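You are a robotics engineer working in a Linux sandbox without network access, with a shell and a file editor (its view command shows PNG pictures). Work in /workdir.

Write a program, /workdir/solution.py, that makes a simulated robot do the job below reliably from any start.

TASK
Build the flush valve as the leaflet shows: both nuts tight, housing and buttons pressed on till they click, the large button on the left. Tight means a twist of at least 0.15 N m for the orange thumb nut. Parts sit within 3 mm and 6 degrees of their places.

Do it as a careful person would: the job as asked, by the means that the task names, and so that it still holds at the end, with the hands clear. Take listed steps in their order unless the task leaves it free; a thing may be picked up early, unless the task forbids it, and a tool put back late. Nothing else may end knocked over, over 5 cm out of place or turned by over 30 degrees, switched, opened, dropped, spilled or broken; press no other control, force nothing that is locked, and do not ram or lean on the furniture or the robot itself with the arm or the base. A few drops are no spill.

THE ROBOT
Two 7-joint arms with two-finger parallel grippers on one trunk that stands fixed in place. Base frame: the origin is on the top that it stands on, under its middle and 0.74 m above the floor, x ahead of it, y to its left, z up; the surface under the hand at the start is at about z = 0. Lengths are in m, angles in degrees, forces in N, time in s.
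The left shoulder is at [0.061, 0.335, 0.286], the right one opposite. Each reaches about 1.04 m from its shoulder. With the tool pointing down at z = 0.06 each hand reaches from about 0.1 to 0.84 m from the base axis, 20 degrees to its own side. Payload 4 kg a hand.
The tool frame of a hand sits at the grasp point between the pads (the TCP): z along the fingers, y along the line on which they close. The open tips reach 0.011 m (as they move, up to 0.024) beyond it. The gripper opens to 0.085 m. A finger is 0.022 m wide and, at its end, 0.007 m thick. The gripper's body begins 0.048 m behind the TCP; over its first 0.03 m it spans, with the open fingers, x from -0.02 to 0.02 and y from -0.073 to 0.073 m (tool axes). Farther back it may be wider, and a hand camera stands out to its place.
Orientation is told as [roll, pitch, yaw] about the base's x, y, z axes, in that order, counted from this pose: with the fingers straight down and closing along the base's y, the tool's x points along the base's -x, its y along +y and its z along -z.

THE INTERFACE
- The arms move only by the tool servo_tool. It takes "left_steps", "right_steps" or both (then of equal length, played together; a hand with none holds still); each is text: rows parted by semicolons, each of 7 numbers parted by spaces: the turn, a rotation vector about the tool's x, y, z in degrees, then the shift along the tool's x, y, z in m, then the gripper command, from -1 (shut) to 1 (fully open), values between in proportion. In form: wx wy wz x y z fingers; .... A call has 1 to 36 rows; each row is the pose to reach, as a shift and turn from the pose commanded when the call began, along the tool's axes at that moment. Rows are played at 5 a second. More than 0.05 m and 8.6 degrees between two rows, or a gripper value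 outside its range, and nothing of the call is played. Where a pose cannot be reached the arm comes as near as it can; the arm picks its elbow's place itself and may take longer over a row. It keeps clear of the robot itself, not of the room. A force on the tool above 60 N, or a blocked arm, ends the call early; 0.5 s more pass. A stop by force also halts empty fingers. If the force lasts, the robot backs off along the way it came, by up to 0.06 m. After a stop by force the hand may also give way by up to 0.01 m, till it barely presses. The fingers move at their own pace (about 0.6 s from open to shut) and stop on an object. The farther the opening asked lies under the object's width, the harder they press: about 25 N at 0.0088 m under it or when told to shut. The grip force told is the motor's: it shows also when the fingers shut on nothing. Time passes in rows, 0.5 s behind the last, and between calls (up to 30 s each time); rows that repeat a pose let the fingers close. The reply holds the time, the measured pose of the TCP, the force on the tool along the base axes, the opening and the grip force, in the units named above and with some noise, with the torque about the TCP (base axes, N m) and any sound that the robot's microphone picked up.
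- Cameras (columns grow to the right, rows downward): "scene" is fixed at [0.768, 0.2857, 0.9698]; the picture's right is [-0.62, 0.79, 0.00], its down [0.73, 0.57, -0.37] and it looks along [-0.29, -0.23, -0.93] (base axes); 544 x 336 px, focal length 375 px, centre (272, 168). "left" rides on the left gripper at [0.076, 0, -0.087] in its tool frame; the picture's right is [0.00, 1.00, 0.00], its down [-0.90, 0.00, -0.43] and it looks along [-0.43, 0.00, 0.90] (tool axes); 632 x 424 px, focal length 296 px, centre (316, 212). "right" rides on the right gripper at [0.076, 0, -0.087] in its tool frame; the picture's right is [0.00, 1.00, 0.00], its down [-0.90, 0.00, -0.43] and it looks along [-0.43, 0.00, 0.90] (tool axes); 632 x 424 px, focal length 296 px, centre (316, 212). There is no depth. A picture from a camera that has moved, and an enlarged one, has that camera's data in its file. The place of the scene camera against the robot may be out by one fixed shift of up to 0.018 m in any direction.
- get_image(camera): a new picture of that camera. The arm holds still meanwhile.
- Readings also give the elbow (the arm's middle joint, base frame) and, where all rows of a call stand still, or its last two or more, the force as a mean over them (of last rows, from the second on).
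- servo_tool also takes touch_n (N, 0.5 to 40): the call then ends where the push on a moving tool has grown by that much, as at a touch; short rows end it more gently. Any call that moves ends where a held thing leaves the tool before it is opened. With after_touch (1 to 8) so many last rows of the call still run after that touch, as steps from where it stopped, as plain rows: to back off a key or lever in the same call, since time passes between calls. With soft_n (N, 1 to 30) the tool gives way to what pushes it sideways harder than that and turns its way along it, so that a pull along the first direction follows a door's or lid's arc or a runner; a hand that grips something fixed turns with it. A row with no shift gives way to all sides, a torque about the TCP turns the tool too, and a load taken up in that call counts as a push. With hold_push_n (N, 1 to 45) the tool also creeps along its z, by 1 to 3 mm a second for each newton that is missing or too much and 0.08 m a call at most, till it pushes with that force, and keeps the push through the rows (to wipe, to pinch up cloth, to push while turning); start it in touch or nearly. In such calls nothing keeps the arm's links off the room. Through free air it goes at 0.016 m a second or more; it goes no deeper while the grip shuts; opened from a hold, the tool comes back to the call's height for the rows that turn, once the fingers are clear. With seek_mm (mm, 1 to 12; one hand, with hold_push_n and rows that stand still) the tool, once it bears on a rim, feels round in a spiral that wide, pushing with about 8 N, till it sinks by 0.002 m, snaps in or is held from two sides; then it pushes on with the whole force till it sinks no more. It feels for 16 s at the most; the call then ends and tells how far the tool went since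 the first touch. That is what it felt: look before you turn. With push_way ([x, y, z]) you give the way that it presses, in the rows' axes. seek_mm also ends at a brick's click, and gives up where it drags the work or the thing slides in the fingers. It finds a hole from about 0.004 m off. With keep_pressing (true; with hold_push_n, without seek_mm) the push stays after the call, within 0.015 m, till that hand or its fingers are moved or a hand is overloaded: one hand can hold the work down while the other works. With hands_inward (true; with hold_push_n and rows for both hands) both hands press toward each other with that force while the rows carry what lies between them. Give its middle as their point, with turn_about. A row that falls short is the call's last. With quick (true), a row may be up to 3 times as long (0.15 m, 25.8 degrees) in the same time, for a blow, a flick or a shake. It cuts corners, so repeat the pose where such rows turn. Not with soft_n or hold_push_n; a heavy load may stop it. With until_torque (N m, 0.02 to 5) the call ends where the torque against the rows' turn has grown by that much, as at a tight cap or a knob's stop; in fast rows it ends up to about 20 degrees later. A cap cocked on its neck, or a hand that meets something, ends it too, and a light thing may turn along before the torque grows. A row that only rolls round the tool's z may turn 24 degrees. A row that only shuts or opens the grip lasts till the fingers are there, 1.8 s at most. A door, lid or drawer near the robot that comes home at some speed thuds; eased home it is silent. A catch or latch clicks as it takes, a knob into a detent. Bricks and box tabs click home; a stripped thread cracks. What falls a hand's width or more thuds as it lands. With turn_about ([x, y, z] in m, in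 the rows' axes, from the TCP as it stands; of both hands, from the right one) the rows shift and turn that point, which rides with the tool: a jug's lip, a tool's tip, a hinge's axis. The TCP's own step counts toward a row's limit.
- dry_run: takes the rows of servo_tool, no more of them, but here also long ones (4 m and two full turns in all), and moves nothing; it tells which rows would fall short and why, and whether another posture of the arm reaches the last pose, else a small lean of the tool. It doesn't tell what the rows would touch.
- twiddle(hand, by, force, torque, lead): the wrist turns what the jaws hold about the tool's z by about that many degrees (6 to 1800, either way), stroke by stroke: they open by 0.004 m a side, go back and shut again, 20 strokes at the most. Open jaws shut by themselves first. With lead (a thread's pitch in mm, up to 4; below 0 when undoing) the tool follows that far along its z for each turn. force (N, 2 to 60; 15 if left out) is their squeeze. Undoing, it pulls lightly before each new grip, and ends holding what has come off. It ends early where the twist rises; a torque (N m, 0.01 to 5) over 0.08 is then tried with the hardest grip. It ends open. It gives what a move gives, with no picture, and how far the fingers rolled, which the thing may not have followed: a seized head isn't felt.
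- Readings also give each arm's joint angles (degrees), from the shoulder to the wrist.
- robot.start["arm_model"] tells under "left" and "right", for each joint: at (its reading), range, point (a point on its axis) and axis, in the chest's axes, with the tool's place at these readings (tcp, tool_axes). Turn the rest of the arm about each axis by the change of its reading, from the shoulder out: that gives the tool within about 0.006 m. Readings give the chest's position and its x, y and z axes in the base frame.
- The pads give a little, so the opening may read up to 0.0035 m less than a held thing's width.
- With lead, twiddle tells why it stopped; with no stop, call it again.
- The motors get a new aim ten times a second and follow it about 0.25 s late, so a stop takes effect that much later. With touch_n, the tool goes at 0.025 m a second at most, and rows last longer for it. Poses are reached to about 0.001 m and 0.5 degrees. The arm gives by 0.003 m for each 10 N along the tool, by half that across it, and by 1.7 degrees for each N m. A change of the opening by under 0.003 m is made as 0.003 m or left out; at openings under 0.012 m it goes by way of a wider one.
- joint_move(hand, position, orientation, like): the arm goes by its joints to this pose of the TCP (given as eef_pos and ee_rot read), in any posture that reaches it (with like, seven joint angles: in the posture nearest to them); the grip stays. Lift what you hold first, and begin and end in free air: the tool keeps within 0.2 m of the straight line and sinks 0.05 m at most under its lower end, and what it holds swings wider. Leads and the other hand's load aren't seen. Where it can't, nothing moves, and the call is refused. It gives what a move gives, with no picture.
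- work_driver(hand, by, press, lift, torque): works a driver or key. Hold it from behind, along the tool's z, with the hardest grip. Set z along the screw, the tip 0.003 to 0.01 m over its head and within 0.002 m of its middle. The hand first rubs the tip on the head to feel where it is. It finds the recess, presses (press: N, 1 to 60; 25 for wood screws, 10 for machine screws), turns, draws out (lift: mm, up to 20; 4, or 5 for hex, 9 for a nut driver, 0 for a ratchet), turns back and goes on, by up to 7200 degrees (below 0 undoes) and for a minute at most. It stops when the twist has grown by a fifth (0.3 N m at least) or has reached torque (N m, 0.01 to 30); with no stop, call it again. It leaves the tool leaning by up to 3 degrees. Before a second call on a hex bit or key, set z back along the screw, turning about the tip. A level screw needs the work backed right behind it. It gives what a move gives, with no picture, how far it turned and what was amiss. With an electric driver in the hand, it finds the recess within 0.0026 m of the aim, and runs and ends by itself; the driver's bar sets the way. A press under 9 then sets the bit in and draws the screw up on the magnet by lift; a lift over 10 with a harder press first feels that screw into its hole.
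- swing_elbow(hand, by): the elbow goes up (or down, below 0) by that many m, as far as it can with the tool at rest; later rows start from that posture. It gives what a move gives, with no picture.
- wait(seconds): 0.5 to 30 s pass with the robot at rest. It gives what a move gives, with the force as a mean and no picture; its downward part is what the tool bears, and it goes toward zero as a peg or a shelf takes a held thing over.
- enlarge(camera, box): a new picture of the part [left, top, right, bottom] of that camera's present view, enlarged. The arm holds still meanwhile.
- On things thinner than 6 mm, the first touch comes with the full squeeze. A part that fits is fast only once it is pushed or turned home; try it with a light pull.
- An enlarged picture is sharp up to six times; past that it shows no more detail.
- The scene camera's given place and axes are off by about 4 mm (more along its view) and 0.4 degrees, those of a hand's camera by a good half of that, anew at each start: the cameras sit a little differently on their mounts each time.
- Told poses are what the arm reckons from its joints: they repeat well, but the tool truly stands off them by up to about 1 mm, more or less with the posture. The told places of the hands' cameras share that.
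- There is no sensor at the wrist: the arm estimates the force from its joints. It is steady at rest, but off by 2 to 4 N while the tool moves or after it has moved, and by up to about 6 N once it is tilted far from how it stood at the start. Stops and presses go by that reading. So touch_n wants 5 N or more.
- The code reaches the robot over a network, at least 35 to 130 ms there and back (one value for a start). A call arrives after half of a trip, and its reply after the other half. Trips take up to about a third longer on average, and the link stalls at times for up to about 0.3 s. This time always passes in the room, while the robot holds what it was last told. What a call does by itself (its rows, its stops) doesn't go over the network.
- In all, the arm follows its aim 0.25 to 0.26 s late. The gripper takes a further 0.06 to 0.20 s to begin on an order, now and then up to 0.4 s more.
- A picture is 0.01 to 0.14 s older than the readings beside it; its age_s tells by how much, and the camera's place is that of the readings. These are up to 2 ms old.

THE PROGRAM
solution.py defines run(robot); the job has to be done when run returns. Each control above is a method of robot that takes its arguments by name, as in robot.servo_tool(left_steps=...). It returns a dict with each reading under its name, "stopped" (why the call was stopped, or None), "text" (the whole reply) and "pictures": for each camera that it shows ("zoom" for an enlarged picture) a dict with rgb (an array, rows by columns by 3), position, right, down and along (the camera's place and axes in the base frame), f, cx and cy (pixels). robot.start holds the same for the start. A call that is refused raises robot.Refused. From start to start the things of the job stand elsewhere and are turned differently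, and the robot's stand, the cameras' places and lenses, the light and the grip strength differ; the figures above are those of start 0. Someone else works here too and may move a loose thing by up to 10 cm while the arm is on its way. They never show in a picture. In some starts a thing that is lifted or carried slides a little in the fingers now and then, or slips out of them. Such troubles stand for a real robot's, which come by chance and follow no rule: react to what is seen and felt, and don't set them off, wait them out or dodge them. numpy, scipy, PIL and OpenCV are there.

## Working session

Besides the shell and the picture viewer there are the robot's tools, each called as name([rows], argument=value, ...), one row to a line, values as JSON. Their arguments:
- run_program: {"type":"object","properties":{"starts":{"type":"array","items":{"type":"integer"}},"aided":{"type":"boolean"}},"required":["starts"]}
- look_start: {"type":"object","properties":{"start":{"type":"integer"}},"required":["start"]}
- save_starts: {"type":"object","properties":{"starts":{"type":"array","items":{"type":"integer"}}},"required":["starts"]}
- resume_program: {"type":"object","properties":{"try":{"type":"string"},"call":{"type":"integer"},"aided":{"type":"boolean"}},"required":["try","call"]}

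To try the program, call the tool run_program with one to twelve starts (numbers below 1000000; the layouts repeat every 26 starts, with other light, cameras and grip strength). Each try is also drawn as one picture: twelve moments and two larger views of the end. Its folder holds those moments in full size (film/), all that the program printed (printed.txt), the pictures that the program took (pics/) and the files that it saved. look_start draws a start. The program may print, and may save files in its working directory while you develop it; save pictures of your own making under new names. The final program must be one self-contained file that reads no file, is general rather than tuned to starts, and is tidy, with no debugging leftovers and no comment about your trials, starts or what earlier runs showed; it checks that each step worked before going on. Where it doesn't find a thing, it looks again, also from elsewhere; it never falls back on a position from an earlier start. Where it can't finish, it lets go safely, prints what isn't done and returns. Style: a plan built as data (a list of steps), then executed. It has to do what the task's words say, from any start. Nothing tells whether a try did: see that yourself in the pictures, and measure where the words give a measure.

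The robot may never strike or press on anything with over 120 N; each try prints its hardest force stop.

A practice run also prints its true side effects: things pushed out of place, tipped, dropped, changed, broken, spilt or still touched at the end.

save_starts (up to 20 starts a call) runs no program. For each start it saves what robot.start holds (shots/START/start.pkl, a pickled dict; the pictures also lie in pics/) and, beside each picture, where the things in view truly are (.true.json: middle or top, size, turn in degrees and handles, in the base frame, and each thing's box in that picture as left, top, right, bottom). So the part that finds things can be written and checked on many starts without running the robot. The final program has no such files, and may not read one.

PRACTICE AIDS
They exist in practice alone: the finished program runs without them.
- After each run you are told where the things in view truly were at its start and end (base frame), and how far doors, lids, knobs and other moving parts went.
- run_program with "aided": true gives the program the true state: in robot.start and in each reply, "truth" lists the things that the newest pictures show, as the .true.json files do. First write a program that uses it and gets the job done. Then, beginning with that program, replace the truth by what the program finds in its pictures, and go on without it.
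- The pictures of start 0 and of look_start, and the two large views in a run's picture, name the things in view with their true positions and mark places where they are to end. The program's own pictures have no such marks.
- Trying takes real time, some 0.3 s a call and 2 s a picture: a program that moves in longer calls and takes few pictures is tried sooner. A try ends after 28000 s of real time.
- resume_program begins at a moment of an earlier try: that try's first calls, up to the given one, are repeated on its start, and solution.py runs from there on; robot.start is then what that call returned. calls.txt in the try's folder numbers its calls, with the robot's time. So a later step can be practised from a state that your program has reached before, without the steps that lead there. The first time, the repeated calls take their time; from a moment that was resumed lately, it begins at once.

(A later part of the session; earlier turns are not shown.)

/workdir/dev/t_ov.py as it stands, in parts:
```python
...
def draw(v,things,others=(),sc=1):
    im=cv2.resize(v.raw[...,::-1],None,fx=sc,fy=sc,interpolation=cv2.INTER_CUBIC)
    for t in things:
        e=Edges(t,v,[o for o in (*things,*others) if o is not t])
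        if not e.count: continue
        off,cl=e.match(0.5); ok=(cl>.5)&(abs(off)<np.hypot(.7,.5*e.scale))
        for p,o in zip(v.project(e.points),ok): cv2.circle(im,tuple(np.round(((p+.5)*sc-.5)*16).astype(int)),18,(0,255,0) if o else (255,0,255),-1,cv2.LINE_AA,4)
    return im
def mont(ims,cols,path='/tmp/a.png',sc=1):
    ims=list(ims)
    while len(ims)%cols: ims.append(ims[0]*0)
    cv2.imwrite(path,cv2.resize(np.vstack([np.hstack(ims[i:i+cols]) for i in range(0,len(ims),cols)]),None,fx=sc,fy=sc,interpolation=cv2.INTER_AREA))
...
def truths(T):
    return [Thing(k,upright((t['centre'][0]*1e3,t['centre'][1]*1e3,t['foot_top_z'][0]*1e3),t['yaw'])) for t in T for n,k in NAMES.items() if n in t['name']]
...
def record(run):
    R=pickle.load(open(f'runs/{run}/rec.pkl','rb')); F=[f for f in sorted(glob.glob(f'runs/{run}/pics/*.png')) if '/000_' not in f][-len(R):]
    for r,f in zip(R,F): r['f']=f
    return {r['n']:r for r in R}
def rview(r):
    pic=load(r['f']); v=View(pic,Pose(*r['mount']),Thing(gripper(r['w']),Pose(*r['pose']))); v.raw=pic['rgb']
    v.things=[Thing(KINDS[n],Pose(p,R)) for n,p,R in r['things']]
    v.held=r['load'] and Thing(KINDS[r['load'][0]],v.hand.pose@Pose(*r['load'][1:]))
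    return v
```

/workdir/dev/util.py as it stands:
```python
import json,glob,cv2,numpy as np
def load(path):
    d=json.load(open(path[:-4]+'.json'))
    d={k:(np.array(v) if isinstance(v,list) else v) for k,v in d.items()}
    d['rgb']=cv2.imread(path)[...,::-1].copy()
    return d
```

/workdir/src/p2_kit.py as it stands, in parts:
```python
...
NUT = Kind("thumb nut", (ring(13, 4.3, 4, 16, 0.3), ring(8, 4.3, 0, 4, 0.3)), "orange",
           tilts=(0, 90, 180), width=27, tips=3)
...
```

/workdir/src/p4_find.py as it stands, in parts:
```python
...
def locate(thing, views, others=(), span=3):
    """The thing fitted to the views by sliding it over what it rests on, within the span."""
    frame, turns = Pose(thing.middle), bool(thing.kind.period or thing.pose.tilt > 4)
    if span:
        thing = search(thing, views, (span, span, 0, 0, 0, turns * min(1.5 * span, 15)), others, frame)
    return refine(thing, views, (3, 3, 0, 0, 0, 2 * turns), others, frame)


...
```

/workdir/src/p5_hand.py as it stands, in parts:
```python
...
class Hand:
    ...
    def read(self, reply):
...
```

run_program(starts=[57,58,60,61], aided=true)

```text
start 57: the program ran to its end; ended at 826 s after 420 calls; force stops 0; side effects: none; picture: runs/025_start57/film.png
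truly, at the start (base frame, m): red valve seal middle [0.545, -0.18, 0.022], turned 90.0 degrees; grey overflow tube middle [0.375, -0.18, 0.085], turned 90.0 degrees; large blue float middle [0.46, -0.18, 0.025], turned 90.0 degrees; small green float middle [0.55, 0.105, 0.022], turned 90.0 degrees; yellow guide bridge middle [0.505, -0.297, 0.022], turned 180.0 degrees; black top bridge middle [0.505, 0.24, 0.03], turned 180.0 degrees; white spacer sleeve middle [0.375, -0.26, 0.04], turned 90.0 degrees; white spacer sleeve middle [0.375, -0.325, 0.04], turned 90.0 degrees; orange thumb nut middle [0.475, 0.1, 0.018], turned 90.0 degrees; orange thumb nut middle [0.475, 0.162, 0.018], turned 90.0 degrees; white button housing middle [0.38, 0.115, 0.024], turned 90.0 degrees; large chrome button middle [0.375, 0.193, 0.021], turned 90.0 degrees; small chrome button middle [0.375, 0.251, 0.021], turned 90.0 degrees; valve seat middle [0.46, -0.035, 0.099], turned 90.0 degrees; valve leaflet middle [0.178, 0.056, 0.133], turned 94.0 degrees; flush valve kit board middle [0.46, -0.035, 0.012], turned 90.0 degrees
truly, at the end (base frame, m): red valve seal middle [0.46, -0.035, 0.054], turned 43.0 degrees; grey overflow tube middle [0.46, -0.035, 0.114], turned 45.0 degrees; large blue float middle [0.46, -0.035, 0.076], turned 89.0 degrees; small green float middle [0.46, -0.036, 0.118], turned 38.0 degrees; yellow guide bridge middle [0.46, -0.035, 0.102], turned -90.0 degrees; black top bridge middle [0.46, -0.035, 0.178], turned -90.0 degrees; white spacer sleeve middle [0.46, -0.091, 0.136], turned 30.0 degrees; orange thumb nut middle [0.46, 0.021, 0.182], turned -131.0 degrees; orange thumb nut middle [0.475, 0.162, 0.018], turned 90.0 degrees; white button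 housing middle [0.38, 0.115, 0.024], turned 90.0 degrees; large chrome button middle [0.375, 0.193, 0.021], turned 90.0 degrees; small chrome button middle [0.375, 0.251, 0.021], turned 90.0 degrees; orange towel middle [0.258, 0.419, 0.023], its own corners [[0.282, 0.464, 0.003], [0.149, 0.535, 0.011], [0.145, 0.469, 0.025], [0.395, 0.408, 0.003]], 26% lying open; teal work t-shirt middle [0.239, -0.494, 0.046], its own corners (two of the hem, then the upper outer ends) [[0.196, -0.592, 0.002], [0.214, -0.56, 0.001], [0.279, -0.59, 0.031], [0.264, -0.59, 0.004]], the middle of its top edge [0.261, -0.435, 0.079], 12% lying open; bathroom cleaner spray middle [0.387, -0.772, 0.25], turned -8.0 degrees; sanitiser spray middle [0.258, -0.781, 0.25], turned -5.0 degrees
Trying again: the thumb nut is not where it was.
Trying again: the thumb nut is not where it was.
Trying again: the thumb nut is not where it was.
Trying again: the thumb nut is not where it was.
Trying again: the thumb nut is not where it was.
Trying again: the thumb nut is not where it was.
Trying again: the thumb nut is not where it was.
Trying again: the thumb nut is not where it was.
Trying again: the thumb nut is not where it was.
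Trying again: the thumb nut is not where it was.
Stopped: the thumb nut could not be fitted. Not fitted: thumb nut, button housing, large button, small button.

start 58: the program ran to its end; ended at 1378 s after 654 calls; force stops 0; side effects: none; picture: runs/025_start58/film.png
truly, at the start (base frame, m): red valve seal middle [0.545, -0.18, 0.022], turned 90.0 degrees; grey overflow tube middle [0.375, -0.18, 0.085], turned 90.0 degrees; large blue float middle [0.46, -0.18, 0.025], turned 90.0 degrees; small green float middle [0.55, 0.105, 0.022], turned 90.0 degrees; yellow guide bridge middle [0.505, -0.297, 0.022], turned 180.0 degrees; black top bridge middle [0.505, 0.24, 0.03], turned 180.0 degrees; white spacer sleeve middle [0.375, -0.26, 0.04], turned 90.0 degrees; white spacer sleeve middle [0.375, -0.325, 0.04], turned 90.0 degrees; orange thumb nut middle [0.475, 0.1, 0.018], turned 90.0 degrees; orange thumb nut middle [0.475, 0.162, 0.018], turned 90.0 degrees; white button housing middle [0.38, 0.115, 0.024], turned 90.0 degrees; large chrome button middle [0.375, 0.193, 0.021], turned 90.0 degrees; small chrome button middle [0.375, 0.251, 0.021], turned 90.0 degrees; valve seat middle [0.46, -0.035, 0.099], turned 90.0 degrees; valve leaflet middle [0.174, 0.035, 0.133], turned 90.0 degrees; flush valve kit board middle [0.46, -0.035, 0.012], turned 90.0 degrees
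truly, at the end (base frame, m): red valve seal middle [0.46, -0.036, 0.054], turned 37.0 degrees; grey overflow tube middle [0.461, -0.035, 0.114], turned 45.0 degrees; large blue float middle [0.461, -0.036, 0.076], turned 86.0 degrees; small green float middle [0.462, -0.035, 0.118], turned 143.0 degrees; yellow guide bridge middle [0.46, -0.035, 0.102], turned -90.0 degrees; black top bridge middle [0.461, -0.036, 0.178], turned 90.0 degrees; white spacer sleeve middle [0.461, -0.091, 0.136], turned 143.0 degrees; white spacer sleeve middle [0.46, 0.021, 0.136], turned 150.0 degrees; orange thumb nut middle [0.46, 0.021, 0.182], turned -130.0 degrees; orange thumb nut middle [0.46, -0.091, 0.182], turned -84.0 degrees; white button housing middle [0.461, -0.036, 0.188], turned 90.0 degrees; large chrome button middle [0.461, -0.048, 0.206], turned 90.0 degrees; small chrome button middle [0.372, 0.089, 0.021], turned 23.0 degrees; orange towel middle [0.258, 0.419, 0.023], its own corners [[0.282, 0.464, 0.003], [0.149, 0.535, 0.011], [0.145, 0.469, 0.025], [0.395, 0.408, 0.003]], 26% lying open; teal work t-shirt middle [0.239, -0.494, 0.046], its own corners (two of the hem, then the upper outer ends) [[0.196, -0.592, 0.002], [0.214, -0.56, 0.001], [0.279, -0.59, 0.031], [0.264, -0.59, 0.004]], the middle of its top edge [0.261, -0.435, 0.079], 12% lying open; bathroom cleaner spray middle [0.387, -0.772, 0.25], turned -8.0 degrees
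Trying again: the large float is not where it was.
Trying again: the small button does not show between the fingers.
Trying again: the small button is not where it was.
Trying again: the fingers did not close on the small button.
Trying again: the right arm did not get where it was sent: .
Trying again: the right arm did not get where it was sent: .
Trying again: the right arm did not get where it was sent: .
Trying again: the right arm did not get where it was sent: .
Trying again: the right arm did not get where it was sent: .
Trying again: the right arm did not get where it was sent: .
Trying again: the right arm did not get where it was sent: .
Stopped: the small button could not be fitted. Not fitted: small button.

start 60: the program ran to its end; ended at 1771 s after 888 calls; force stops 0; side effects: none; picture: runs/025_start60/film.png
truly, at the start (base frame, m): red valve seal middle [0.545, -0.18, 0.022], turned 90.0 degrees; grey overflow tube middle [0.375, -0.18, 0.085], turned 90.0 degrees; large blue float middle [0.46, -0.18, 0.025], turned 90.0 degrees; small green float middle [0.55, 0.105, 0.022], turned 90.0 degrees; yellow guide bridge middle [0.505, -0.297, 0.022], turned 180.0 degrees; black top bridge middle [0.505, 0.24, 0.03], turned -180.0 degrees; white spacer sleeve middle [0.375, -0.26, 0.04], turned 90.0 degrees; white spacer sleeve middle [0.375, -0.325, 0.04], turned 90.0 degrees; orange thumb nut middle [0.475, 0.1, 0.018], turned 90.0 degrees; orange thumb nut middle [0.475, 0.162, 0.018], turned 90.0 degrees; white button housing middle [0.38, 0.115, 0.024], turned 90.0 degrees; large chrome button middle [0.375, 0.193, 0.021], turned 90.0 degrees; small chrome button middle [0.375, 0.251, 0.021], turned 90.0 degrees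; valve seat middle [0.46, -0.035, 0.099], turned 90.0 degrees; valve leaflet middle [0.189, -0.071, 0.133], turned 90.0 degrees; flush valve kit board middle [0.46, -0.035, 0.012], turned 90.0 degrees
truly, at the end (base frame, m): red valve seal middle [0.46, -0.035, 0.054], turned 46.0 degrees; grey overflow tube middle [0.461, -0.035, 0.114], turned 45.0 degrees; large blue float middle [0.461, -0.035, 0.076], turned 90.0 degrees; small green float middle [0.461, -0.036, 0.118], turned 143.0 degrees; yellow guide bridge middle [0.461, -0.035, 0.102], turned -90.0 degrees; black top bridge middle [0.461, -0.035, 0.178], turned 90.0 degrees; white spacer sleeve middle [0.461, -0.092, 0.136], turned 38.0 degrees; white spacer sleeve middle [0.46, 0.021, 0.136], turned 31.0 degrees; orange thumb nut middle [0.46, 0.021, 0.182], turned -131.0 degrees; orange thumb nut middle [0.461, -0.091, 0.182], turned -84.0 degrees; white button housing middle [0.461, -0.035, 0.188], turned 90.0 degrees; large chrome button middle [0.461, -0.048, 0.206], turned 90.0 degrees; small chrome button middle [0.462, -0.02, 0.207], turned -165.0 degrees; orange towel middle [0.258, 0.42, 0.023], its own corners [[0.282, 0.464, 0.003], [0.149, 0.535, 0.011], [0.145, 0.469, 0.025], [0.395, 0.408, 0.003]], 26% lying open; teal work t-shirt middle [0.239, -0.494, 0.046], its own corners (two of the hem, then the upper outer ends) [[0.196, -0.592, 0.002], [0.215, -0.56, 0.001], [0.279, -0.59, 0.031], [0.264, -0.59, 0.004]], the middle of its top edge [0.261, -0.435, 0.079], 12% lying open; bathroom cleaner spray middle [0.387, -0.772, 0.25], turned -8.0 degrees
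Trying again: the small button does not click.
Trying again: the left arm did not get where it was sent: .
Trying again: the right arm did not get where it was sent: .
Trying again: the small button is not where it was.
Trying again: the right arm did not get where it was sent: .
Trying again: the fingers did not close on the small button.
Trying again: the right arm did not get where it was sent: .
Trying again: the fingers met something at the small button.
Trying again: the small button is not where it was.
Trying again: the right arm did not get where it was sent: .
Stopped: the small button could not be fitted. Not fitted: small button.

start 61: the program ran to its end; ended at 1138 s after 540 calls; force stops 0; side effects: none; picture: runs/025_start61/film.png
truly, at the start (base frame, m): red valve seal middle [0.545, -0.08, 0.022], turned 90.0 degrees; grey overflow tube middle [0.375, -0.08, 0.085], turned 90.0 degrees; large blue float middle [0.46, -0.08, 0.025], turned 90.0 degrees; small green float middle [0.55, 0.205, 0.022], turned 90.0 degrees; yellow guide bridge middle [0.505, -0.197, 0.022], turned 180.0 degrees; black top bridge middle [0.505, 0.34, 0.03], turned -180.0 degrees; white spacer sleeve middle [0.375, -0.16, 0.04], turned 90.0 degrees; white spacer sleeve middle [0.375, -0.225, 0.04], turned 90.0 degrees; orange thumb nut middle [0.475, 0.2, 0.018], turned 90.0 degrees; orange thumb nut middle [0.475, 0.262, 0.018], turned 90.0 degrees; white button housing middle [0.38, 0.215, 0.024], turned 90.0 degrees; large chrome button middle [0.375, 0.293, 0.021], turned 90.0 degrees; small chrome button middle [0.375, 0.351, 0.021], turned 90.0 degrees; valve seat middle [0.46, 0.065, 0.099], turned 90.0 degrees; flush valve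 kit board middle [0.46, 0.065, 0.012], turned 90.0 degrees; orange towel middle [0.258, 0.52, 0.023], its own corners [[0.282, 0.564, 0.003], [0.149, 0.635, 0.011], [0.145, 0.569, 0.025], [0.395, 0.508, 0.003]], 26% lying open
truly, at the end (base frame, m): red valve seal middle [0.46, 0.065, 0.054], turned 44.0 degrees; grey overflow tube middle [0.461, 0.065, 0.114], turned 45.0 degrees; large blue float middle [0.46, 0.064, 0.076], turned 90.0 degrees; small green float middle [0.46, 0.064, 0.118], turned 37.0 degrees; yellow guide bridge middle [0.46, 0.065, 0.102], turned -91.0 degrees; black top bridge middle [0.46, 0.065, 0.178], turned -90.0 degrees; white spacer sleeve middle [0.459, 0.121, 0.136], turned 150.0 degrees; orange thumb nut middle [0.46, 0.121, 0.182], turned -132.0 degrees; orange thumb nut middle [0.46, 0.009, 0.182], turned -86.0 degrees; white button housing middle [0.46, 0.065, 0.188], turned 90.0 degrees; large chrome button middle [0.46, 0.052, 0.206], turned 90.0 degrees; small chrome button middle [0.46, 0.081, 0.206], turned 82.0 degrees; bathroom cleaner spray middle [0.387, -0.672, 0.25], turned -8.0 degrees; sanitiser spray middle [0.258, -0.681, 0.25], turned -5.0 degrees; teal work t-shirt middle [0.239, -0.394, 0.046], its own corners (two of the hem, then the upper outer ends) [[0.196, -0.492, 0.002], [0.215, -0.46, 0.001], [0.279, -0.49, 0.031], [0.264, -0.49, 0.004]], the middle of its top edge [0.261, -0.335, 0.079], 12% lying open; floor cleaner spray middle [0.394, -0.766, 0.25], turned -5.0 degrees
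Trying again: the small button does not show between the fingers.
Trying again: the small button is not where it was.
Trying again: the small button is not where it was.
Trying again: the right arm did not get where it was sent: .
The valve is built.
```

```bash
cd /workdir; awk '/DONE thumb nut/{f=1} f' runs/025_start57/log.txt | head -40 | cut -c1-170; echo ======; awk '/DONE large button/{f=1} f' runs/025_start58/log.txt | grep -v "see small button False 0.[0-3]" | head -90 | cut -c1-200
```

```text
599 #283 DONE thumb nut
599 #283   chose [474.4 162.5  37.1] yaw 180 tilt 0 lean 0 crowd 0.0
602 #285     see thumb nut False 0.44 at [475.5 162.1  10. ] tilt 0.0 err [0.5 0.1 0. ] truetilt 0
602 #285   ! take_hold Setback('the thumb nut is not where it was')
602 #285   ! fit Setback('the thumb nut is not where it was')
607 #291     see thumb nut True 0.56 at [474.3 163.2  11.8] tilt 4.8 err [-0.4  0.6  1.7] truetilt 0
607 #291     see thumb nut False 0.15 at [480.  178.7  88.3] tilt 2.9 err [ 4.6 16.7 78.3] truetilt 0
607 #291     see thumb nut False 0.24 at [229.2 245.   30.7] tilt 29.5 err [-242.3   81.2   19.7] truetilt 0
607 #291     see thumb nut True 0.54 at [264.2 -15.1  12.3] tilt 118.3 err [-188.7  -35.5 -173.5] truetilt 0
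607 #291     see thumb nut True 0.39 at [266.3  51.8  21.7] tilt 121.7 err [-201.9 -109.9   -0.5] truetilt 0
607 #291     see thumb nut True 0.36 at [277.1 -59.9  12.7] tilt 114.2 err [-175.7  -82.  -172.6] truetilt 0
607 #291     see thumb nut True 0.38 at [475.1 161.8  30.7] tilt 175.2 err [-0.3  0.3  4.8] truetilt 0
607 #291     see thumb nut True 0.35 at [242.4 182.1  48.2] tilt 147.1 err [-236.9   20.5   23.4] truetilt 0
607 #291     see thumb nut True 0.34 at [236.5 241.4  45.4] tilt 148.4 err [-242.3   81.4   20.5] truetilt 0
620 #295     see thumb nut False 0.50 at [474.  163.1   8.9] tilt 4.6 err [-0.7  0.5 -1.1] truetilt 0
620 #295     see thumb nut False 0.52 at [471.5 160.3  10.8] tilt 14.9 err [-1.7 -0.7  0.6] truetilt 0
620 #295     see thumb nut False 0.45 at [474.8 162.5  28.3] tilt 177.9 err [-0.5  0.4  2.3] truetilt 0
620 #295   examine thumb nut NONE
626 #299     see thumb nut False 0.26 at [263.2 -12.1  10.6] tilt 117.9 err [-189.7  -32.4 -175.2] truetilt 0
626 #299     see thumb nut True 0.53 at [260.1 -21.8  12.5] tilt 105.2 err [-192.1  -42.3 -171.6] truetilt 0
626 #299     see thumb nut False 0.41 at [276.1 -21.6  10.8] tilt 74.8 err [-191.6  -42.4 -169.1] truetilt 0
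626 #299   examine thumb nut at [260.1 -21.8  12.5] tilt 105.2 err [-192.1  -42.3 -171.6] truetilt 0
626 #299 HUNTED thumb nut at [260.1 -21.8  12.5] tilt 105.2 err [-192.1  -42.3 -171.6] truetilt 0
626 #300   chose [275.  -20.9  29.3] yaw 184 tilt 15 lean 90 crowd 0.0
629 #302   ! take_hold Setback('the thumb nut is not where it was')
629 #302   ! fit Setback('the thumb nut is not where it was')
633 #308     see thumb nut True 0.31 at [263.7 135.  165.6] tilt 16.6 err [-194.9  112.1   -8.8] truetilt 0
633 #308     see thumb nut False 0.21 at [203.1  11.2 124. ] tilt 14.2 err [-256.6  -11.8  -50.3] truetilt 0
633 #308     see thumb nut False 0.24 at [177.4 -98.4 178.7] tilt 32.6 err [-279.2 -116.7    3.4] truetilt 0
633 #308     see thumb nut True 0.69 at [280.7 -24.   18.6] tilt 86.6 err [-187.3  -45.6 -162.9] truetilt 0
633 #308     see thumb nut True 0.58 at [282.8 -57.3  18.8] tilt 85.5 err [-185.2  -78.8 -162.6] truetilt 0
633 #308     see thumb nut True 0.33 at [267.3 -64.   35.6] tilt 97.4 err [-184.8  -85.  -147.4] truetilt 0
633 #308     see thumb nut False 0.23 at [263.  132.8 174.1] tilt 157.5 err [-196.5  114.8  -15.3] truetilt 0
633 #308     see thumb nut False 0.21 at [222.2 -93.1 112.4] tilt 171.6 err [-237.8 -115.3  -77.5] truetilt 0
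633 #308     see thumb nut False 0.23 at [206.8   5.7 135.5] tilt 171.8 err [-254.   -14.4  -54.4] truetilt 0
649 #312     see thumb nut False 0.45 at [281.3 -24.   12.1] tilt 83.5 err [-186.6  -45.5 -169. ] truetilt 0
649 #312     see thumb nut False 0.46 at [280.4 -24.   11.6] tilt 76.2 err [-187.3  -45.4 -168.5] truetilt 0
649 #312     see thumb nut True 0.54 at [261.9 -24.9  18.4] tilt 105.4 err [-190.4  -45.4 -165.7] truetilt 0
649 #312   examine thumb nut at [261.9 -24.9  18.4] tilt 105.4 err [-190.4  -45.4 -165.7] truetilt 0
649 #312 HUNTED thumb nut at [261.9 -24.9  18.4] tilt 105.4 err [-190.4  -45.4 -165.7] truetilt 0
======
907 #388 DONE large button
907 #388   chose [375.1 250.8  44.6] yaw 180 tilt 0 lean 0 crowd 0.0
912 #390     see small button True 0.83 at [375.2 250.4  10. ] tilt 0.0 err [ 0.2 -0.6 -0. ] truetilt 0
916 #393     see small button True 0.74 at [375.8 250.7  10. ] tilt 0.0 err [ 0.8 -0.3 -0. ] truetilt 0
919 #395      servo_tool 10 [375.1 250.7  43.8] F [ 2.7 -0.7  0.2]   
919 #396     see small button True 0.79 at [375.5 250.5  10. ] tilt 0.0 err [ 0.5 -0.5 -0. ] truetilt 0
920 #397   grip small button yaw 180 [  0.1   0.3 -33.8]
921 #399     see small button True 0.80 at [374.6 249.9  34.8] tilt 0.2 err [-0.4 -0.1 -1.2] truetilt 0
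921 #399   load small button moved [ 0.2  0.7 -0.5] 0.1 true [-0.1  0.6  0.7] 0 w 16.7
927 #402     seat True 0.94 [460.9 -35.4  10. ] 90.07
929 #405     see small button False 0.66 at [461.7 -20.5 220.4] tilt 0.4 err [ 0.7 -1.4 -0.6] truetilt 0
929 #405     see small button False 0.66 at [461.7 -20.5 220.4] tilt 0.4 err [ 0.7 -1.4 -0.6] truetilt 0
929 #405   ! regard_load Setback('the small button does not show between the fingers')
929 #405   ! line_up Setback('the small button does not show between the fingers')
929 #405   ! fit Setback('the small button does not show between the fingers')
941 #410      servo_tool 6 [372.   89.   42.8] F [ 0.6  2.2 -0.1] the force on the tool changed   
945 #413 LAID at [371.6  89.7 264.7]
951 #419     see small button True 0.58 at [457.4 -21.9 196.2] tilt 20.3 err [  88.5 -108.6  185.5] truetilt 0
951 #419     see small button True 0.33 at [239.8 157.6  24.9] tilt 14.5 err [-129.7   67.7   14.5] truetilt 0
951 #419     see small button True 0.41 at [ 426.8 -123.3  178.4] tilt 7.8 err [  56.3 -212.4  168.3] truetilt 0
951 #419     see small button True 0.34 at [494.6 -51.7 152.1] tilt 111.7 err [ 123.  -150.9  127. ] truetilt 0
951 #419     see small button True 0.51 at [ 421.6 -102.1  196.7] tilt 72.9 err [  54.  -181.5  179. ] truetilt 0
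951 #419     see small button True 0.43 at [433.3 -95.4 211.9] tilt 72.4 err [  62.6 -174.   194.2] truetilt 0
951 #419     see small button True 0.42 at [187.6  24.1 156.9] tilt 164.6 err [-187.2  -64.3  125.3] truetilt 0
951 #419     see small button True 0.41 at [ 425.2 -138.5  178.3] tilt 161.8 err [  51.  -230.1  146.9] truetilt 0
951 #419     see small button True 0.61 at [437.9 -70.8 224.3] tilt 152.6 err [  63.3 -164.2  193.6] truetilt 0
965 #423   examine small button NONE
970 #427     see small button False 0.44 at [456.  -22.2 183.9] tilt 24.0 err [  88.1 -109.4  173. ] truetilt 0
970 #427     see small button False 0.48 at [463.6 -18.4 202.8] tilt 150.6 err [  87.6 -111.   172.2] truetilt 0
970 #427   examine small button NONE
975 #431   examine small button NONE
986 #438     see small button True 0.30 at [ 366.2 -456.3  174.5] tilt 5.7 err [  -6.3 -546.3  164.4] truetilt 0
986 #438     see small button True 0.30 at [ 346.8 -485.3   23.2] tilt 94.3 err [ -36.  -576.4    1.4] truetilt 0
986 #438     see small button True 0.35 at [470.1 -13.6 222.3] tilt 71.9 err [  88.2 -105.8  204.7] truetilt 0
986 #438     see small button True 0.33 at [ 370.2 -316.5   11.5] tilt 88.9 err [   4.6 -414.5   -9.2] truetilt 0
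1003 #442   examine small button NONE
1010 #446     see small button False 0.40 at [ 370.  -317.3   13.2] tilt 101.2 err [   3.5 -415.6   -9.9] truetilt 0
1010 #446     see small button False 0.44 at [ 382.4 -334.6   12.4] tilt 100.6 err [   3.8 -415.1  -10.6] truetilt 0
1010 #446   examine small button NONE
1017 #450   examine small button NONE
1027 #456     see small button True 0.32 at [236.7 -75.8  61.3] tilt 8.7 err [-137.  -165.    51.2] truetilt 0
1027 #456     see small button True 0.42 at [249.5  86.4  18.6] tilt 6.3 err [-121.3   -2.9    8.5] truetilt 0
1027 #456     see small button True 0.36 at [288.  144.1  94.1] tilt 65.7 err [-74.5  52.1  77.6] truetilt 0
1027 #456     see small button True 0.41 at [ 369.3 -249.9   14.5] tilt 97.7 err [   4.4 -347.3   -7.9] truetilt 0
1027 #456     see small button True 0.34 at [243.9 160.   49.7] tilt 66.4 err [-119.4   66.    33.1] truetilt 0
1027 #456     see small button True 0.31 at [232.7 -74.6  81.8] tilt 165.4 err [-136.7 -164.5   50.2] truetilt 0
1027 #456     see small button True 0.33 at [237.7  16.1 193.9] tilt 168.7 err [-136.4  -73.3  162.1] truetilt 0
1044 #461     see small button True 0.52 at [252.   84.7  35.6] tilt 160.5 err [-123.4   -5.5    4.2] truetilt 0
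1044 #461   examine small button at [252.   84.7  35.6] tilt 160.5 err [-123.4   -5.5    4.2] truetilt 0
1044 #461 HUNTED small button at [252.   84.7  35.6] tilt 160.5 err [-123.4   -5.5    4.2] truetilt 0
1044 #462   chose [256.5  70.2  42.9] yaw 102 tilt 48 lean 132 crowd 0.0
1047 #464     see small button False 0.40 at [249.8  85.9  35.6] tilt 160.5 err [-125.8   -3.5    4.2] truetilt 0
1047 #464   ! take_hold Setback('the small button is not where it was')
1047 #464   ! fit Setback('the small button is not where it was')
1053 #470     see small button True 0.37 at [ 93.5  12.4 173.2] tilt 5.0 err [-279.4  -77.   163.2] truetilt 0
1053 #470     see small button True 0.56 at [359.4 -40.3 207.9] tilt 25.8 err [ -13.9 -124.7  196.8] truetilt 0
1053 #470     see small button True 0.35 at [245.8 224.   41.3] tilt 105.7 err [-127.3  124.5   17.3] truetilt 0
1053 #470     see small button True 0.39 at [245.  148.3  36.8] tilt 90.8 err [-127.7   70.3   15.6] truetilt 0
1053 #470     see small button True 0.33 at [185.3 225.5 157.6] tilt 165.0 err [-184.4  138.1  126. ] truetilt 0
1053 #470     see small button True 0.31 at [ 91.5  11.3 192.4] tilt 173.7 err [-279.5  -77.1  160.4] truetilt 0
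1053 #470     see small button True 0.44 at [355.5 -29.2 230.1] tilt 152.7 err [ -14.6 -122.9  199.3] truetilt 0
1066 #474   examine small button NONE
1071 #478   examine small button NONE
1077 #482     see small button False 0.44 at [246.  147.   41.1] tilt 101.2 err [-126.6   68.8   18. ] truetilt 0
1077 #482   examine small button NONE
1086 #489     see small button True 0.39 at [ 368.9 -317.3   11.5] tilt 88.3 err [   4.4 -414.3   -9.2] truetilt 0
1086 #489     see small button True 0.44 at [ 467.8 -500.7  195.2] tilt 85.5 err [  85.1 -587.5  175.1] truetilt 0
1100 #493   examine small button NONE
1107 #497     see small button False 0.44 at [ 385.4 -331.4   11.9] tilt 97.8 err [   4.6 -413.9  -10.6] truetilt 0
1107 #497   examine small button NONE
1113 #503     see small button True 0.33 at [235.5 -76.5  59.8] tilt 9.4 err [-138.3 -165.6   49.7] truetilt 0
1113 #503     see small button True 0.43 at [251.5  85.9  18.9] tilt 3.5 err [-119.8   -3.2    8.9] truetilt 0
1113 #503     see small button True 0.34 at [287.3 145.9  93.4] tilt 69.4 err [-75.2  53.   76.3] truetilt 0
1113 #503     see small button False 0.40 at [ 444.7 -283.7  202.3] tilt 68.6 err [  62.9 -369.8  185.3] truetilt 0
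1113 #503     see small button True 0.33 at [243.9 158.7  52.5] tilt 70.5 err [-118.9   64.9   35.2] truetilt 0
1113 #503     see small button True 0.35 at [246.4  14.1 200.2] tilt 168.3 err [-127.7  -75.5  168.5] truetilt 0
1130 #508     see small button False 0.47 at [252.4  84.2  37.2] tilt 159.7 err [-123.3   -5.8    5.9] truetilt 0
1130 #508   examine small button NONE
1134 #512   examine small button NONE
1141 #516   examine small button NONE
1148 #522     see small button True 0.40 at [240.2 157.3  25.4] tilt 24.4 err [-127.4   67.5   14.4] truetilt 0
1148 #522     see small button True 0.42 at [240.4 214.7  26. ] tilt 23.1 err [-127.4  126.3   15.1] truetilt 0
1148 #522     see small button True 0.43 at [242.  175.2  28.2] tilt 22.2 err [-126.2   87.7   17.3] truetilt 0
1148 #522     see small button True 0.39 at [537.8  23.8 221.8] tilt 120.2 err [165.  -74.7 195.3] truetilt 0
1148 #522     see small button True 0.47 at [475.7 -28.5 237.9] tilt 172.4 err [ 102.3 -118.   206. ] truetilt 0
1160 #526   examine small button NONE
1167 #530     see small button False 0.42 at [244.6 175.5  26.1] tilt 20.4 err [-123.9   88.2   15.4] truetilt 0
1167 #530   examine small button NONE
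1172 #534     see small button False 0.47 at [248.4 211.3  51.1] tilt 163.8 err [-126.5  123.2   19.6] truetilt 0
1172 #534   examine small button NONE
```

```bash
cd /workdir; awk '/DONE button housing/{f=1} f' runs/025_start60/log.txt | grep -v "see small button False 0.[0-3]" | head -75 | cut -c1-220; echo =====; awk '/DONE large button/{f=1} f' runs/025_start61/log.txt | grep -v "see small button False 0.[0-2]" | head -30 | cut -c1-200
```

```text
826 #341 DONE button housing
826 #341   chose [375.7 191.8  44.3] yaw 180 tilt 0 lean 0 crowd 0.0
830 #343     see large button True 0.86 at [375.6 191.9  10. ] tilt 0.0 err [ 0.6 -1.1 -0. ] truetilt 0
832 #346     see large button True 0.77 at [375.2 192.   10. ] tilt 0.0 err [ 0.2 -1.  -0. ] truetilt 0
835 #348      servo_tool 10 [375.8 192.   43.3] F [2.3 0.1 0. ]   
835 #349     see large button True 0.83 at [375.2 192.1  10. ] tilt 0.0 err [ 0.2 -0.9 -0. ] truetilt 0
836 #350   grip large button yaw 180 [  0.5  -0.  -33.4]
837 #352     see large button True 0.85 at [375.2 191.5  35. ] tilt 0.4 err [-0.8 -0.4 -1. ] truetilt 0
837 #352   load large button moved [ 0.4  0.2 -0.3] 0.5 true [-0.4 -0.2  0.7] 0 w 24.1
841 #355     seat True 0.88 [460.9 -36.6  10. ] 90.05
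844 #358     see large button True 0.78 at [460.3 -49.3 219.6] tilt 0.3 err [-0.7 -1.3 -1.4] truetilt 0
844 #358   load large button moved [ 0.7 -0.1 -0.5] 0.7 true [-0.  -1.4  0.9] 0 w 24.1
846 #360   lined yaw 180 [461.1 -48.7] off [0.1 0. ]
847 #361      servo_tool 7 [461.7 -48.7 234.2] F [ 0.5 -0.8  0.2] the force on the tool changed   
847 #361   lower large button to 185.0 got 190.3
848 #362      servo_tool 6 [461.7 -48.6 234.2] F [ 0.2  0.2 -0.4] the force on the tool changed   
848 #362   lower large button to 185.0 got 190.3
850 #363      servo_tool 16 [461.  -48.2 227.6] F [-3.9  3.2 15.2]  {'heard': 'snap'} 
860 #372     see large button True 0.82 at [461.1 -49.  195.5] tilt 0.4 err [ 0.  -1.   0.5] truetilt 0
860 #372     see large button True 0.83 at [461.2 -49.2 195.5] tilt 0.9 err [ 0.1 -1.1  0.5] truetilt 0
860 #372     see large button True 0.82 at [461.1 -49.1 195.5] tilt 0.4 err [ 0.  -1.   0.5] truetilt 0
860 #372   examine large button at [461.1 -49.  195.5] tilt 0.4 err [ 0.  -1.   0.5] truetilt 0
860 #372   inspect large button [-0.3  0.   0.5 -0.3  0.2 -0. ]
860 #372 DONE large button
860 #372   chose [375.4 250.4  44.6] yaw 180 tilt 0 lean 0 crowd 0.0
866 #374     see small button True 0.88 at [375.9 250.   10. ] tilt 0.0 err [ 0.9 -1.   0. ] truetilt 0
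869 #377     see small button True 0.81 at [375.5 250.2  10. ] tilt 0.0 err [ 0.5 -0.8  0. ] truetilt 0
872 #379      servo_tool 10 [376.  250.2  43.8] F [ 0.4 -0.9  1.1]   
872 #380     see small button True 0.83 at [375.4 250.2  10. ] tilt 0.0 err [ 0.4 -0.8  0. ] truetilt 0
873 #381   grip small button yaw -180 [  0.4   0.1 -34. ]
874 #383     see small button True 0.82 at [374.  249.8  35.6] tilt 0.4 err [ 0.  -1.2 -0.4] truetilt 0
874 #383   load small button moved [0.9 0.4 0.1] 0.3 true [ 0.9 -0.8  0.5] 0 w 16.7
879 #386     seat True 0.93 [461.2 -36.4  10. ] 90.05
881 #389     see small button False 0.69 at [460.9 -20.4 220. ] tilt 0.4 err [ 0.9 -1.3 -0. ] truetilt 0
881 #389     see small button True 0.70 at [460.8 -21.6 218.3] tilt 0.2 err [ 0.8 -2.6 -1.7] truetilt 0
881 #389   load small button moved [ 2.6  0.5 -1.6] 0.3 true [ 0.2 -0.6  0.1] 0 w 16.7
882 #390   lined yaw -97 [461.2 -19.5] off [-0.2 -0.3]
884 #391      servo_tool 7 [461.4 -16.5 235.2] F [1.2 0.2 1.5] the force on the tool changed   
884 #391   lower small button to 185.0 got 189.6
885 #392      servo_tool 6 [461.1 -16.2 235.2] F [ 1.1 -0.1  1.6] the force on the tool changed   
885 #392   lower small button to 185.0 got 189.6
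887 #393      servo_tool 16 [461.1 -20.2 230.4] F [-0.1 -4.7 13.3]   
889 #394      servo_tool 22 [461.  -20.8 228.7] F [-2.3 -3.3 21.3]   
892 #395      servo_tool 28 [460.9 -20.5 226.3] F [-4.2 -2.1 28.3]   
892 #395   ! fit Setback('the small button does not click')
893 #396   ! lay_down Setback('the left arm did not get where it was sent: ')
901 #403   examine small button NONE
901 #403   inspect small button None
907 #409     see small button True 0.30 at [ 482.7 -206.4  190.3] tilt 10.0 err [  19.2 -185.2   -5.9] truetilt 62
907 #409     see small button True 0.48 at [253.2 109.   22.2] tilt 26.8 err [-203.9  129.2 -175. ] truetilt 62
907 #409     see small button True 0.39 at [262.8  74.   42.2] tilt 107.9 err [-209.4   96.3 -168.2] truetilt 62
907 #409     see small button True 0.54 at [263.   70.   48.4] tilt 163.0 err [-202.1   90.9 -169.2] truetilt 62
907 #409     see small button True 0.30 at [234.5 -72.9 183.4] tilt 165.8 err [-229.1  -55.1  -34.2] truetilt 62
920 #413     see small button False 0.41 at [266.2  71.7  52.5] tilt 162.1 err [-199.    92.8 -165. ] truetilt 62
920 #413     see small button False 0.42 at [263.2  74.3  25.5] tilt 14.9 err [-196.6   92.5 -170.9] truetilt 62
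920 #413   examine small button NONE
924 #417     see small button False 0.47 at [266.3 104.1  51.6] tilt 166.0 err [-198.4  123.8 -166. ] truetilt 62
924 #417   examine small button NONE
929 #421     see small button False 0.41 at [244.   73.1  36.9] tilt 71.3 err [-207.6   92.  -166.6] truetilt 62
929 #421   examine small button NONE
937 #428     see small button True 0.34 at [ 409.  -444.1  182.6] tilt 9.1 err [ -51.3 -424.6  -13.6] truetilt 62
937 #428     see small button True 0.32 at [ 366.6 -454.8  174.9] tilt 1.7 err [ -95.6 -435.1  -21.1] truetilt 62
937 #428     see small button True 0.46 at [ 366.1 -317.9    9.1] tilt 99.6 err [ -87.8 -305.1 -199.7] truetilt 62
937 #428     see small button True 0.42 at [539.1 -90.2 218.1] tilt 108.9 err [ 76.4 -59.8   7.5] truetilt 62
937 #428     see small button True 0.36 at [482.5 -64.6 232.3] tilt 109.3 err [ 10.3 -46.7  21.6] truetilt 62
937 #428     see small button True 0.54 at [480.1 -67.4 247. ] tilt 164.2 err [ 17.5 -44.5  29.4] truetilt 62
951 #432     see small button False 0.41 at [484.5 -69.2 248.1] tilt 160.6 err [ 26.1 -49.7  30.7] truetilt 62
951 #432   examine small button NONE
958 #436     see small button False 0.41 at [ 367.9 -319.2   11.5] tilt 100.0 err [ -86.1 -306.5 -197.4] truetilt 62
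958 #436     see small button False 0.45 at [ 367.2 -317.4   14.4] tilt 114.3 err [ -87.8 -304.5 -197.1] truetilt 62
958 #436     see small button False 0.43 at [ 380.  -332.4    4.5] tilt 74.8 err [ -89.2 -304.6 -199.6] truetilt 62
958 #436   examine small button NONE
966 #440   examine small button NONE
972 #446     see small button True 0.36 at [254.1  51.9  24.3] tilt 25.8 err [-203.3   70.7 -172.8] truetilt 62
972 #446     see small button True 0.40 at [260.1 109.   27.7] tilt 21.8 err [-197.8  129.  -169.1] truetilt 62
=====
867 #376 DONE large button
867 #376   chose [374.7 351.   44.6] yaw 180 tilt 0 lean 0 crowd 0.0
871 #378     see small button True 0.87 at [374.3 351.2  10. ] tilt 0.0 err [-0.7  0.2 -0. ] truetilt 0
874 #381     see small button True 0.84 at [374.7 351.1  10. ] tilt 0.0 err [-0.3  0.1 -0. ] truetilt 0
876 #383      servo_tool 10 [373.8 351.3  43.9] F [-0.3  2.   1.3]   
876 #384     see small button True 0.87 at [374.5 351.3  10. ] tilt 0.0 err [-0.5  0.3 -0. ] truetilt 0
878 #385   grip small button yaw 180 [  0.3   0.1 -34.2]
879 #387     see small button True 0.82 at [373.  351.7  34.9] tilt 0.3 err [-1.  -0.3 -1.1] truetilt 0
879 #387   load small button moved [ 0.5 -0.4 -0.2] 0.1 true [-0.5 -0.7  0.9] 0 w 16.7
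884 #390     seat True 0.93 [459.3  64.6  10. ] 90.00
886 #393     see small button False 0.70 at [459.8  80.4 219. ] tilt 0.2 err [-0.2 -1.6 -2. ] truetilt 0
886 #393     see small button False 0.70 at [459.8  80.4 219. ] tilt 0.2 err [-0.2 -1.6 -2. ] truetilt 0
886 #393   ! regard_load Setback('the small button does not show between the fingers')
886 #393   ! line_up Setback('the small button does not show between the fingers')
886 #393   ! fit Setback('the small button does not show between the fingers')
898 #398      servo_tool 6 [368.9 189.1  43.1] F [-0.2  0.9  2. ] the force on the tool changed   
902 #401 LAID at [368.5 188.6 264.6]
907 #407     see small button True 0.34 at [238.7 154.6  20.7] tilt 18.5 err [-126.9  -33.5   10.1] truetilt 0
907 #407     see small button True 0.38 at [237.9 178.   23.4] tilt 26.9 err [-126.3   -9.8   12.2] truetilt 0
907 #407     see small button True 0.39 at [242.1 216.   23.3] tilt 23.2 err [-122.6   27.5   12.4] truetilt 0
907 #407     see small button True 0.43 at [439.2  39.1 218.9] tilt 97.6 err [  65.3 -159.7  196.4] truetilt 0
907 #407     see small button True 0.46 at [414.2  -1.7 192.2] tilt 67.6 err [  51.7 -182.9  175.4] truetilt 0
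907 #407     see small button True 0.38 at [423.3 -35.6 184.1] tilt 106.3 err [  54.3 -235.1  160. ] truetilt 0
907 #407     see small button True 0.32 at [425.3 -32.8 190.6] tilt 154.6 err [  53.8 -225.8  159.7] truetilt 0
907 #407     see small button True 0.46 at [249.4 178.6  49.9] tilt 164.7 err [-122.3  -11.2   18.3] truetilt 0
907 #407     see small button True 0.64 at [435.6  30.5 228.7] tilt 151.5 err [  63.4 -162.7  198. ] truetilt 0
918 #411   examine small button NONE
924 #415     see small button False 0.46 at [248.3 178.5  46. ] tilt 164.6 err [-123.3  -11.8   14.4] truetilt 0
924 #415     see small button False 0.50 at [252.5 180.5  46.6] tilt 165.0 err [-119.2   -7.5   15. ] truetilt 0
924 #415     see small button False 0.46 at [246.6 183.3  23.2] tilt 15.8 err [-120.1   -7.6   12.8] truetilt 0
```

```bash
cd /workdir; cat > /tmp/v.py <<'EOF'
exec(open('dev/t_ov.py').read())
R=record('025_start57'); ims=[]
def tr(r,k): return [t for t in truths(r['truth']) if t.kind is k]
for n in (285,295):
    v=rview(R[n]); t=min(tr(R[n],NUT),key=lambda t:t.pose.p[2]); t=locate(t,[v]); ims+= [v.raw[...,::-1],draw(v,[t])]
R=record('025_start58')
v=rview(R[405]); ims+=[draw(v,[v.held])]; v=rview(R[419]); ims+=[v.raw[...,::-1]]
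mont(ims,2)
EOF
python3 /tmp/v.py; grep -n -B3 -A1 "did not get" runs/025_start58/log.txt | cut -c1-220 | head -24; grep -n "^39[3-7]" runs/025_start60/calls.txt | cut -c1-400
```

```text
649-1365 #646     see small button False 0.39 at [ 377.  -271.2    8.1] tilt 98.6 err [   1.9 -349.8  -14.5] truetilt 0
650-1365 #646     see small button False 0.31 at [ 370.7 -250.8   10.7] tilt 92.6 err [   2.6 -350.   -10.8] truetilt 0
651-1365 #646   examine small button NONE
652:1369 #647   ! hunt Setback('the right arm did not get where it was sent: ')
653:1370 #648   ! hunt Setback('the right arm did not get where it was sent: ')
654:1371 #649   ! hunt Setback('the right arm did not get where it was sent: ')
655:1372 #650   ! hunt Setback('the right arm did not get where it was sent: ')
656:1372 #651   ! hunt Setback('the right arm did not get where it was sent: ')
657:1373 #652   ! hunt Setback('the right arm did not get where it was sent: ')
658:1374 #653   ! hunt Setback('the right arm did not get where it was sent: ')
393:393 887.2 s servo_tool
394:394 889.3 s servo_tool
395:395 891.5 s servo_tool
396:396 893.0 s servo_tool
397:397 894.4 s servo_tool
```

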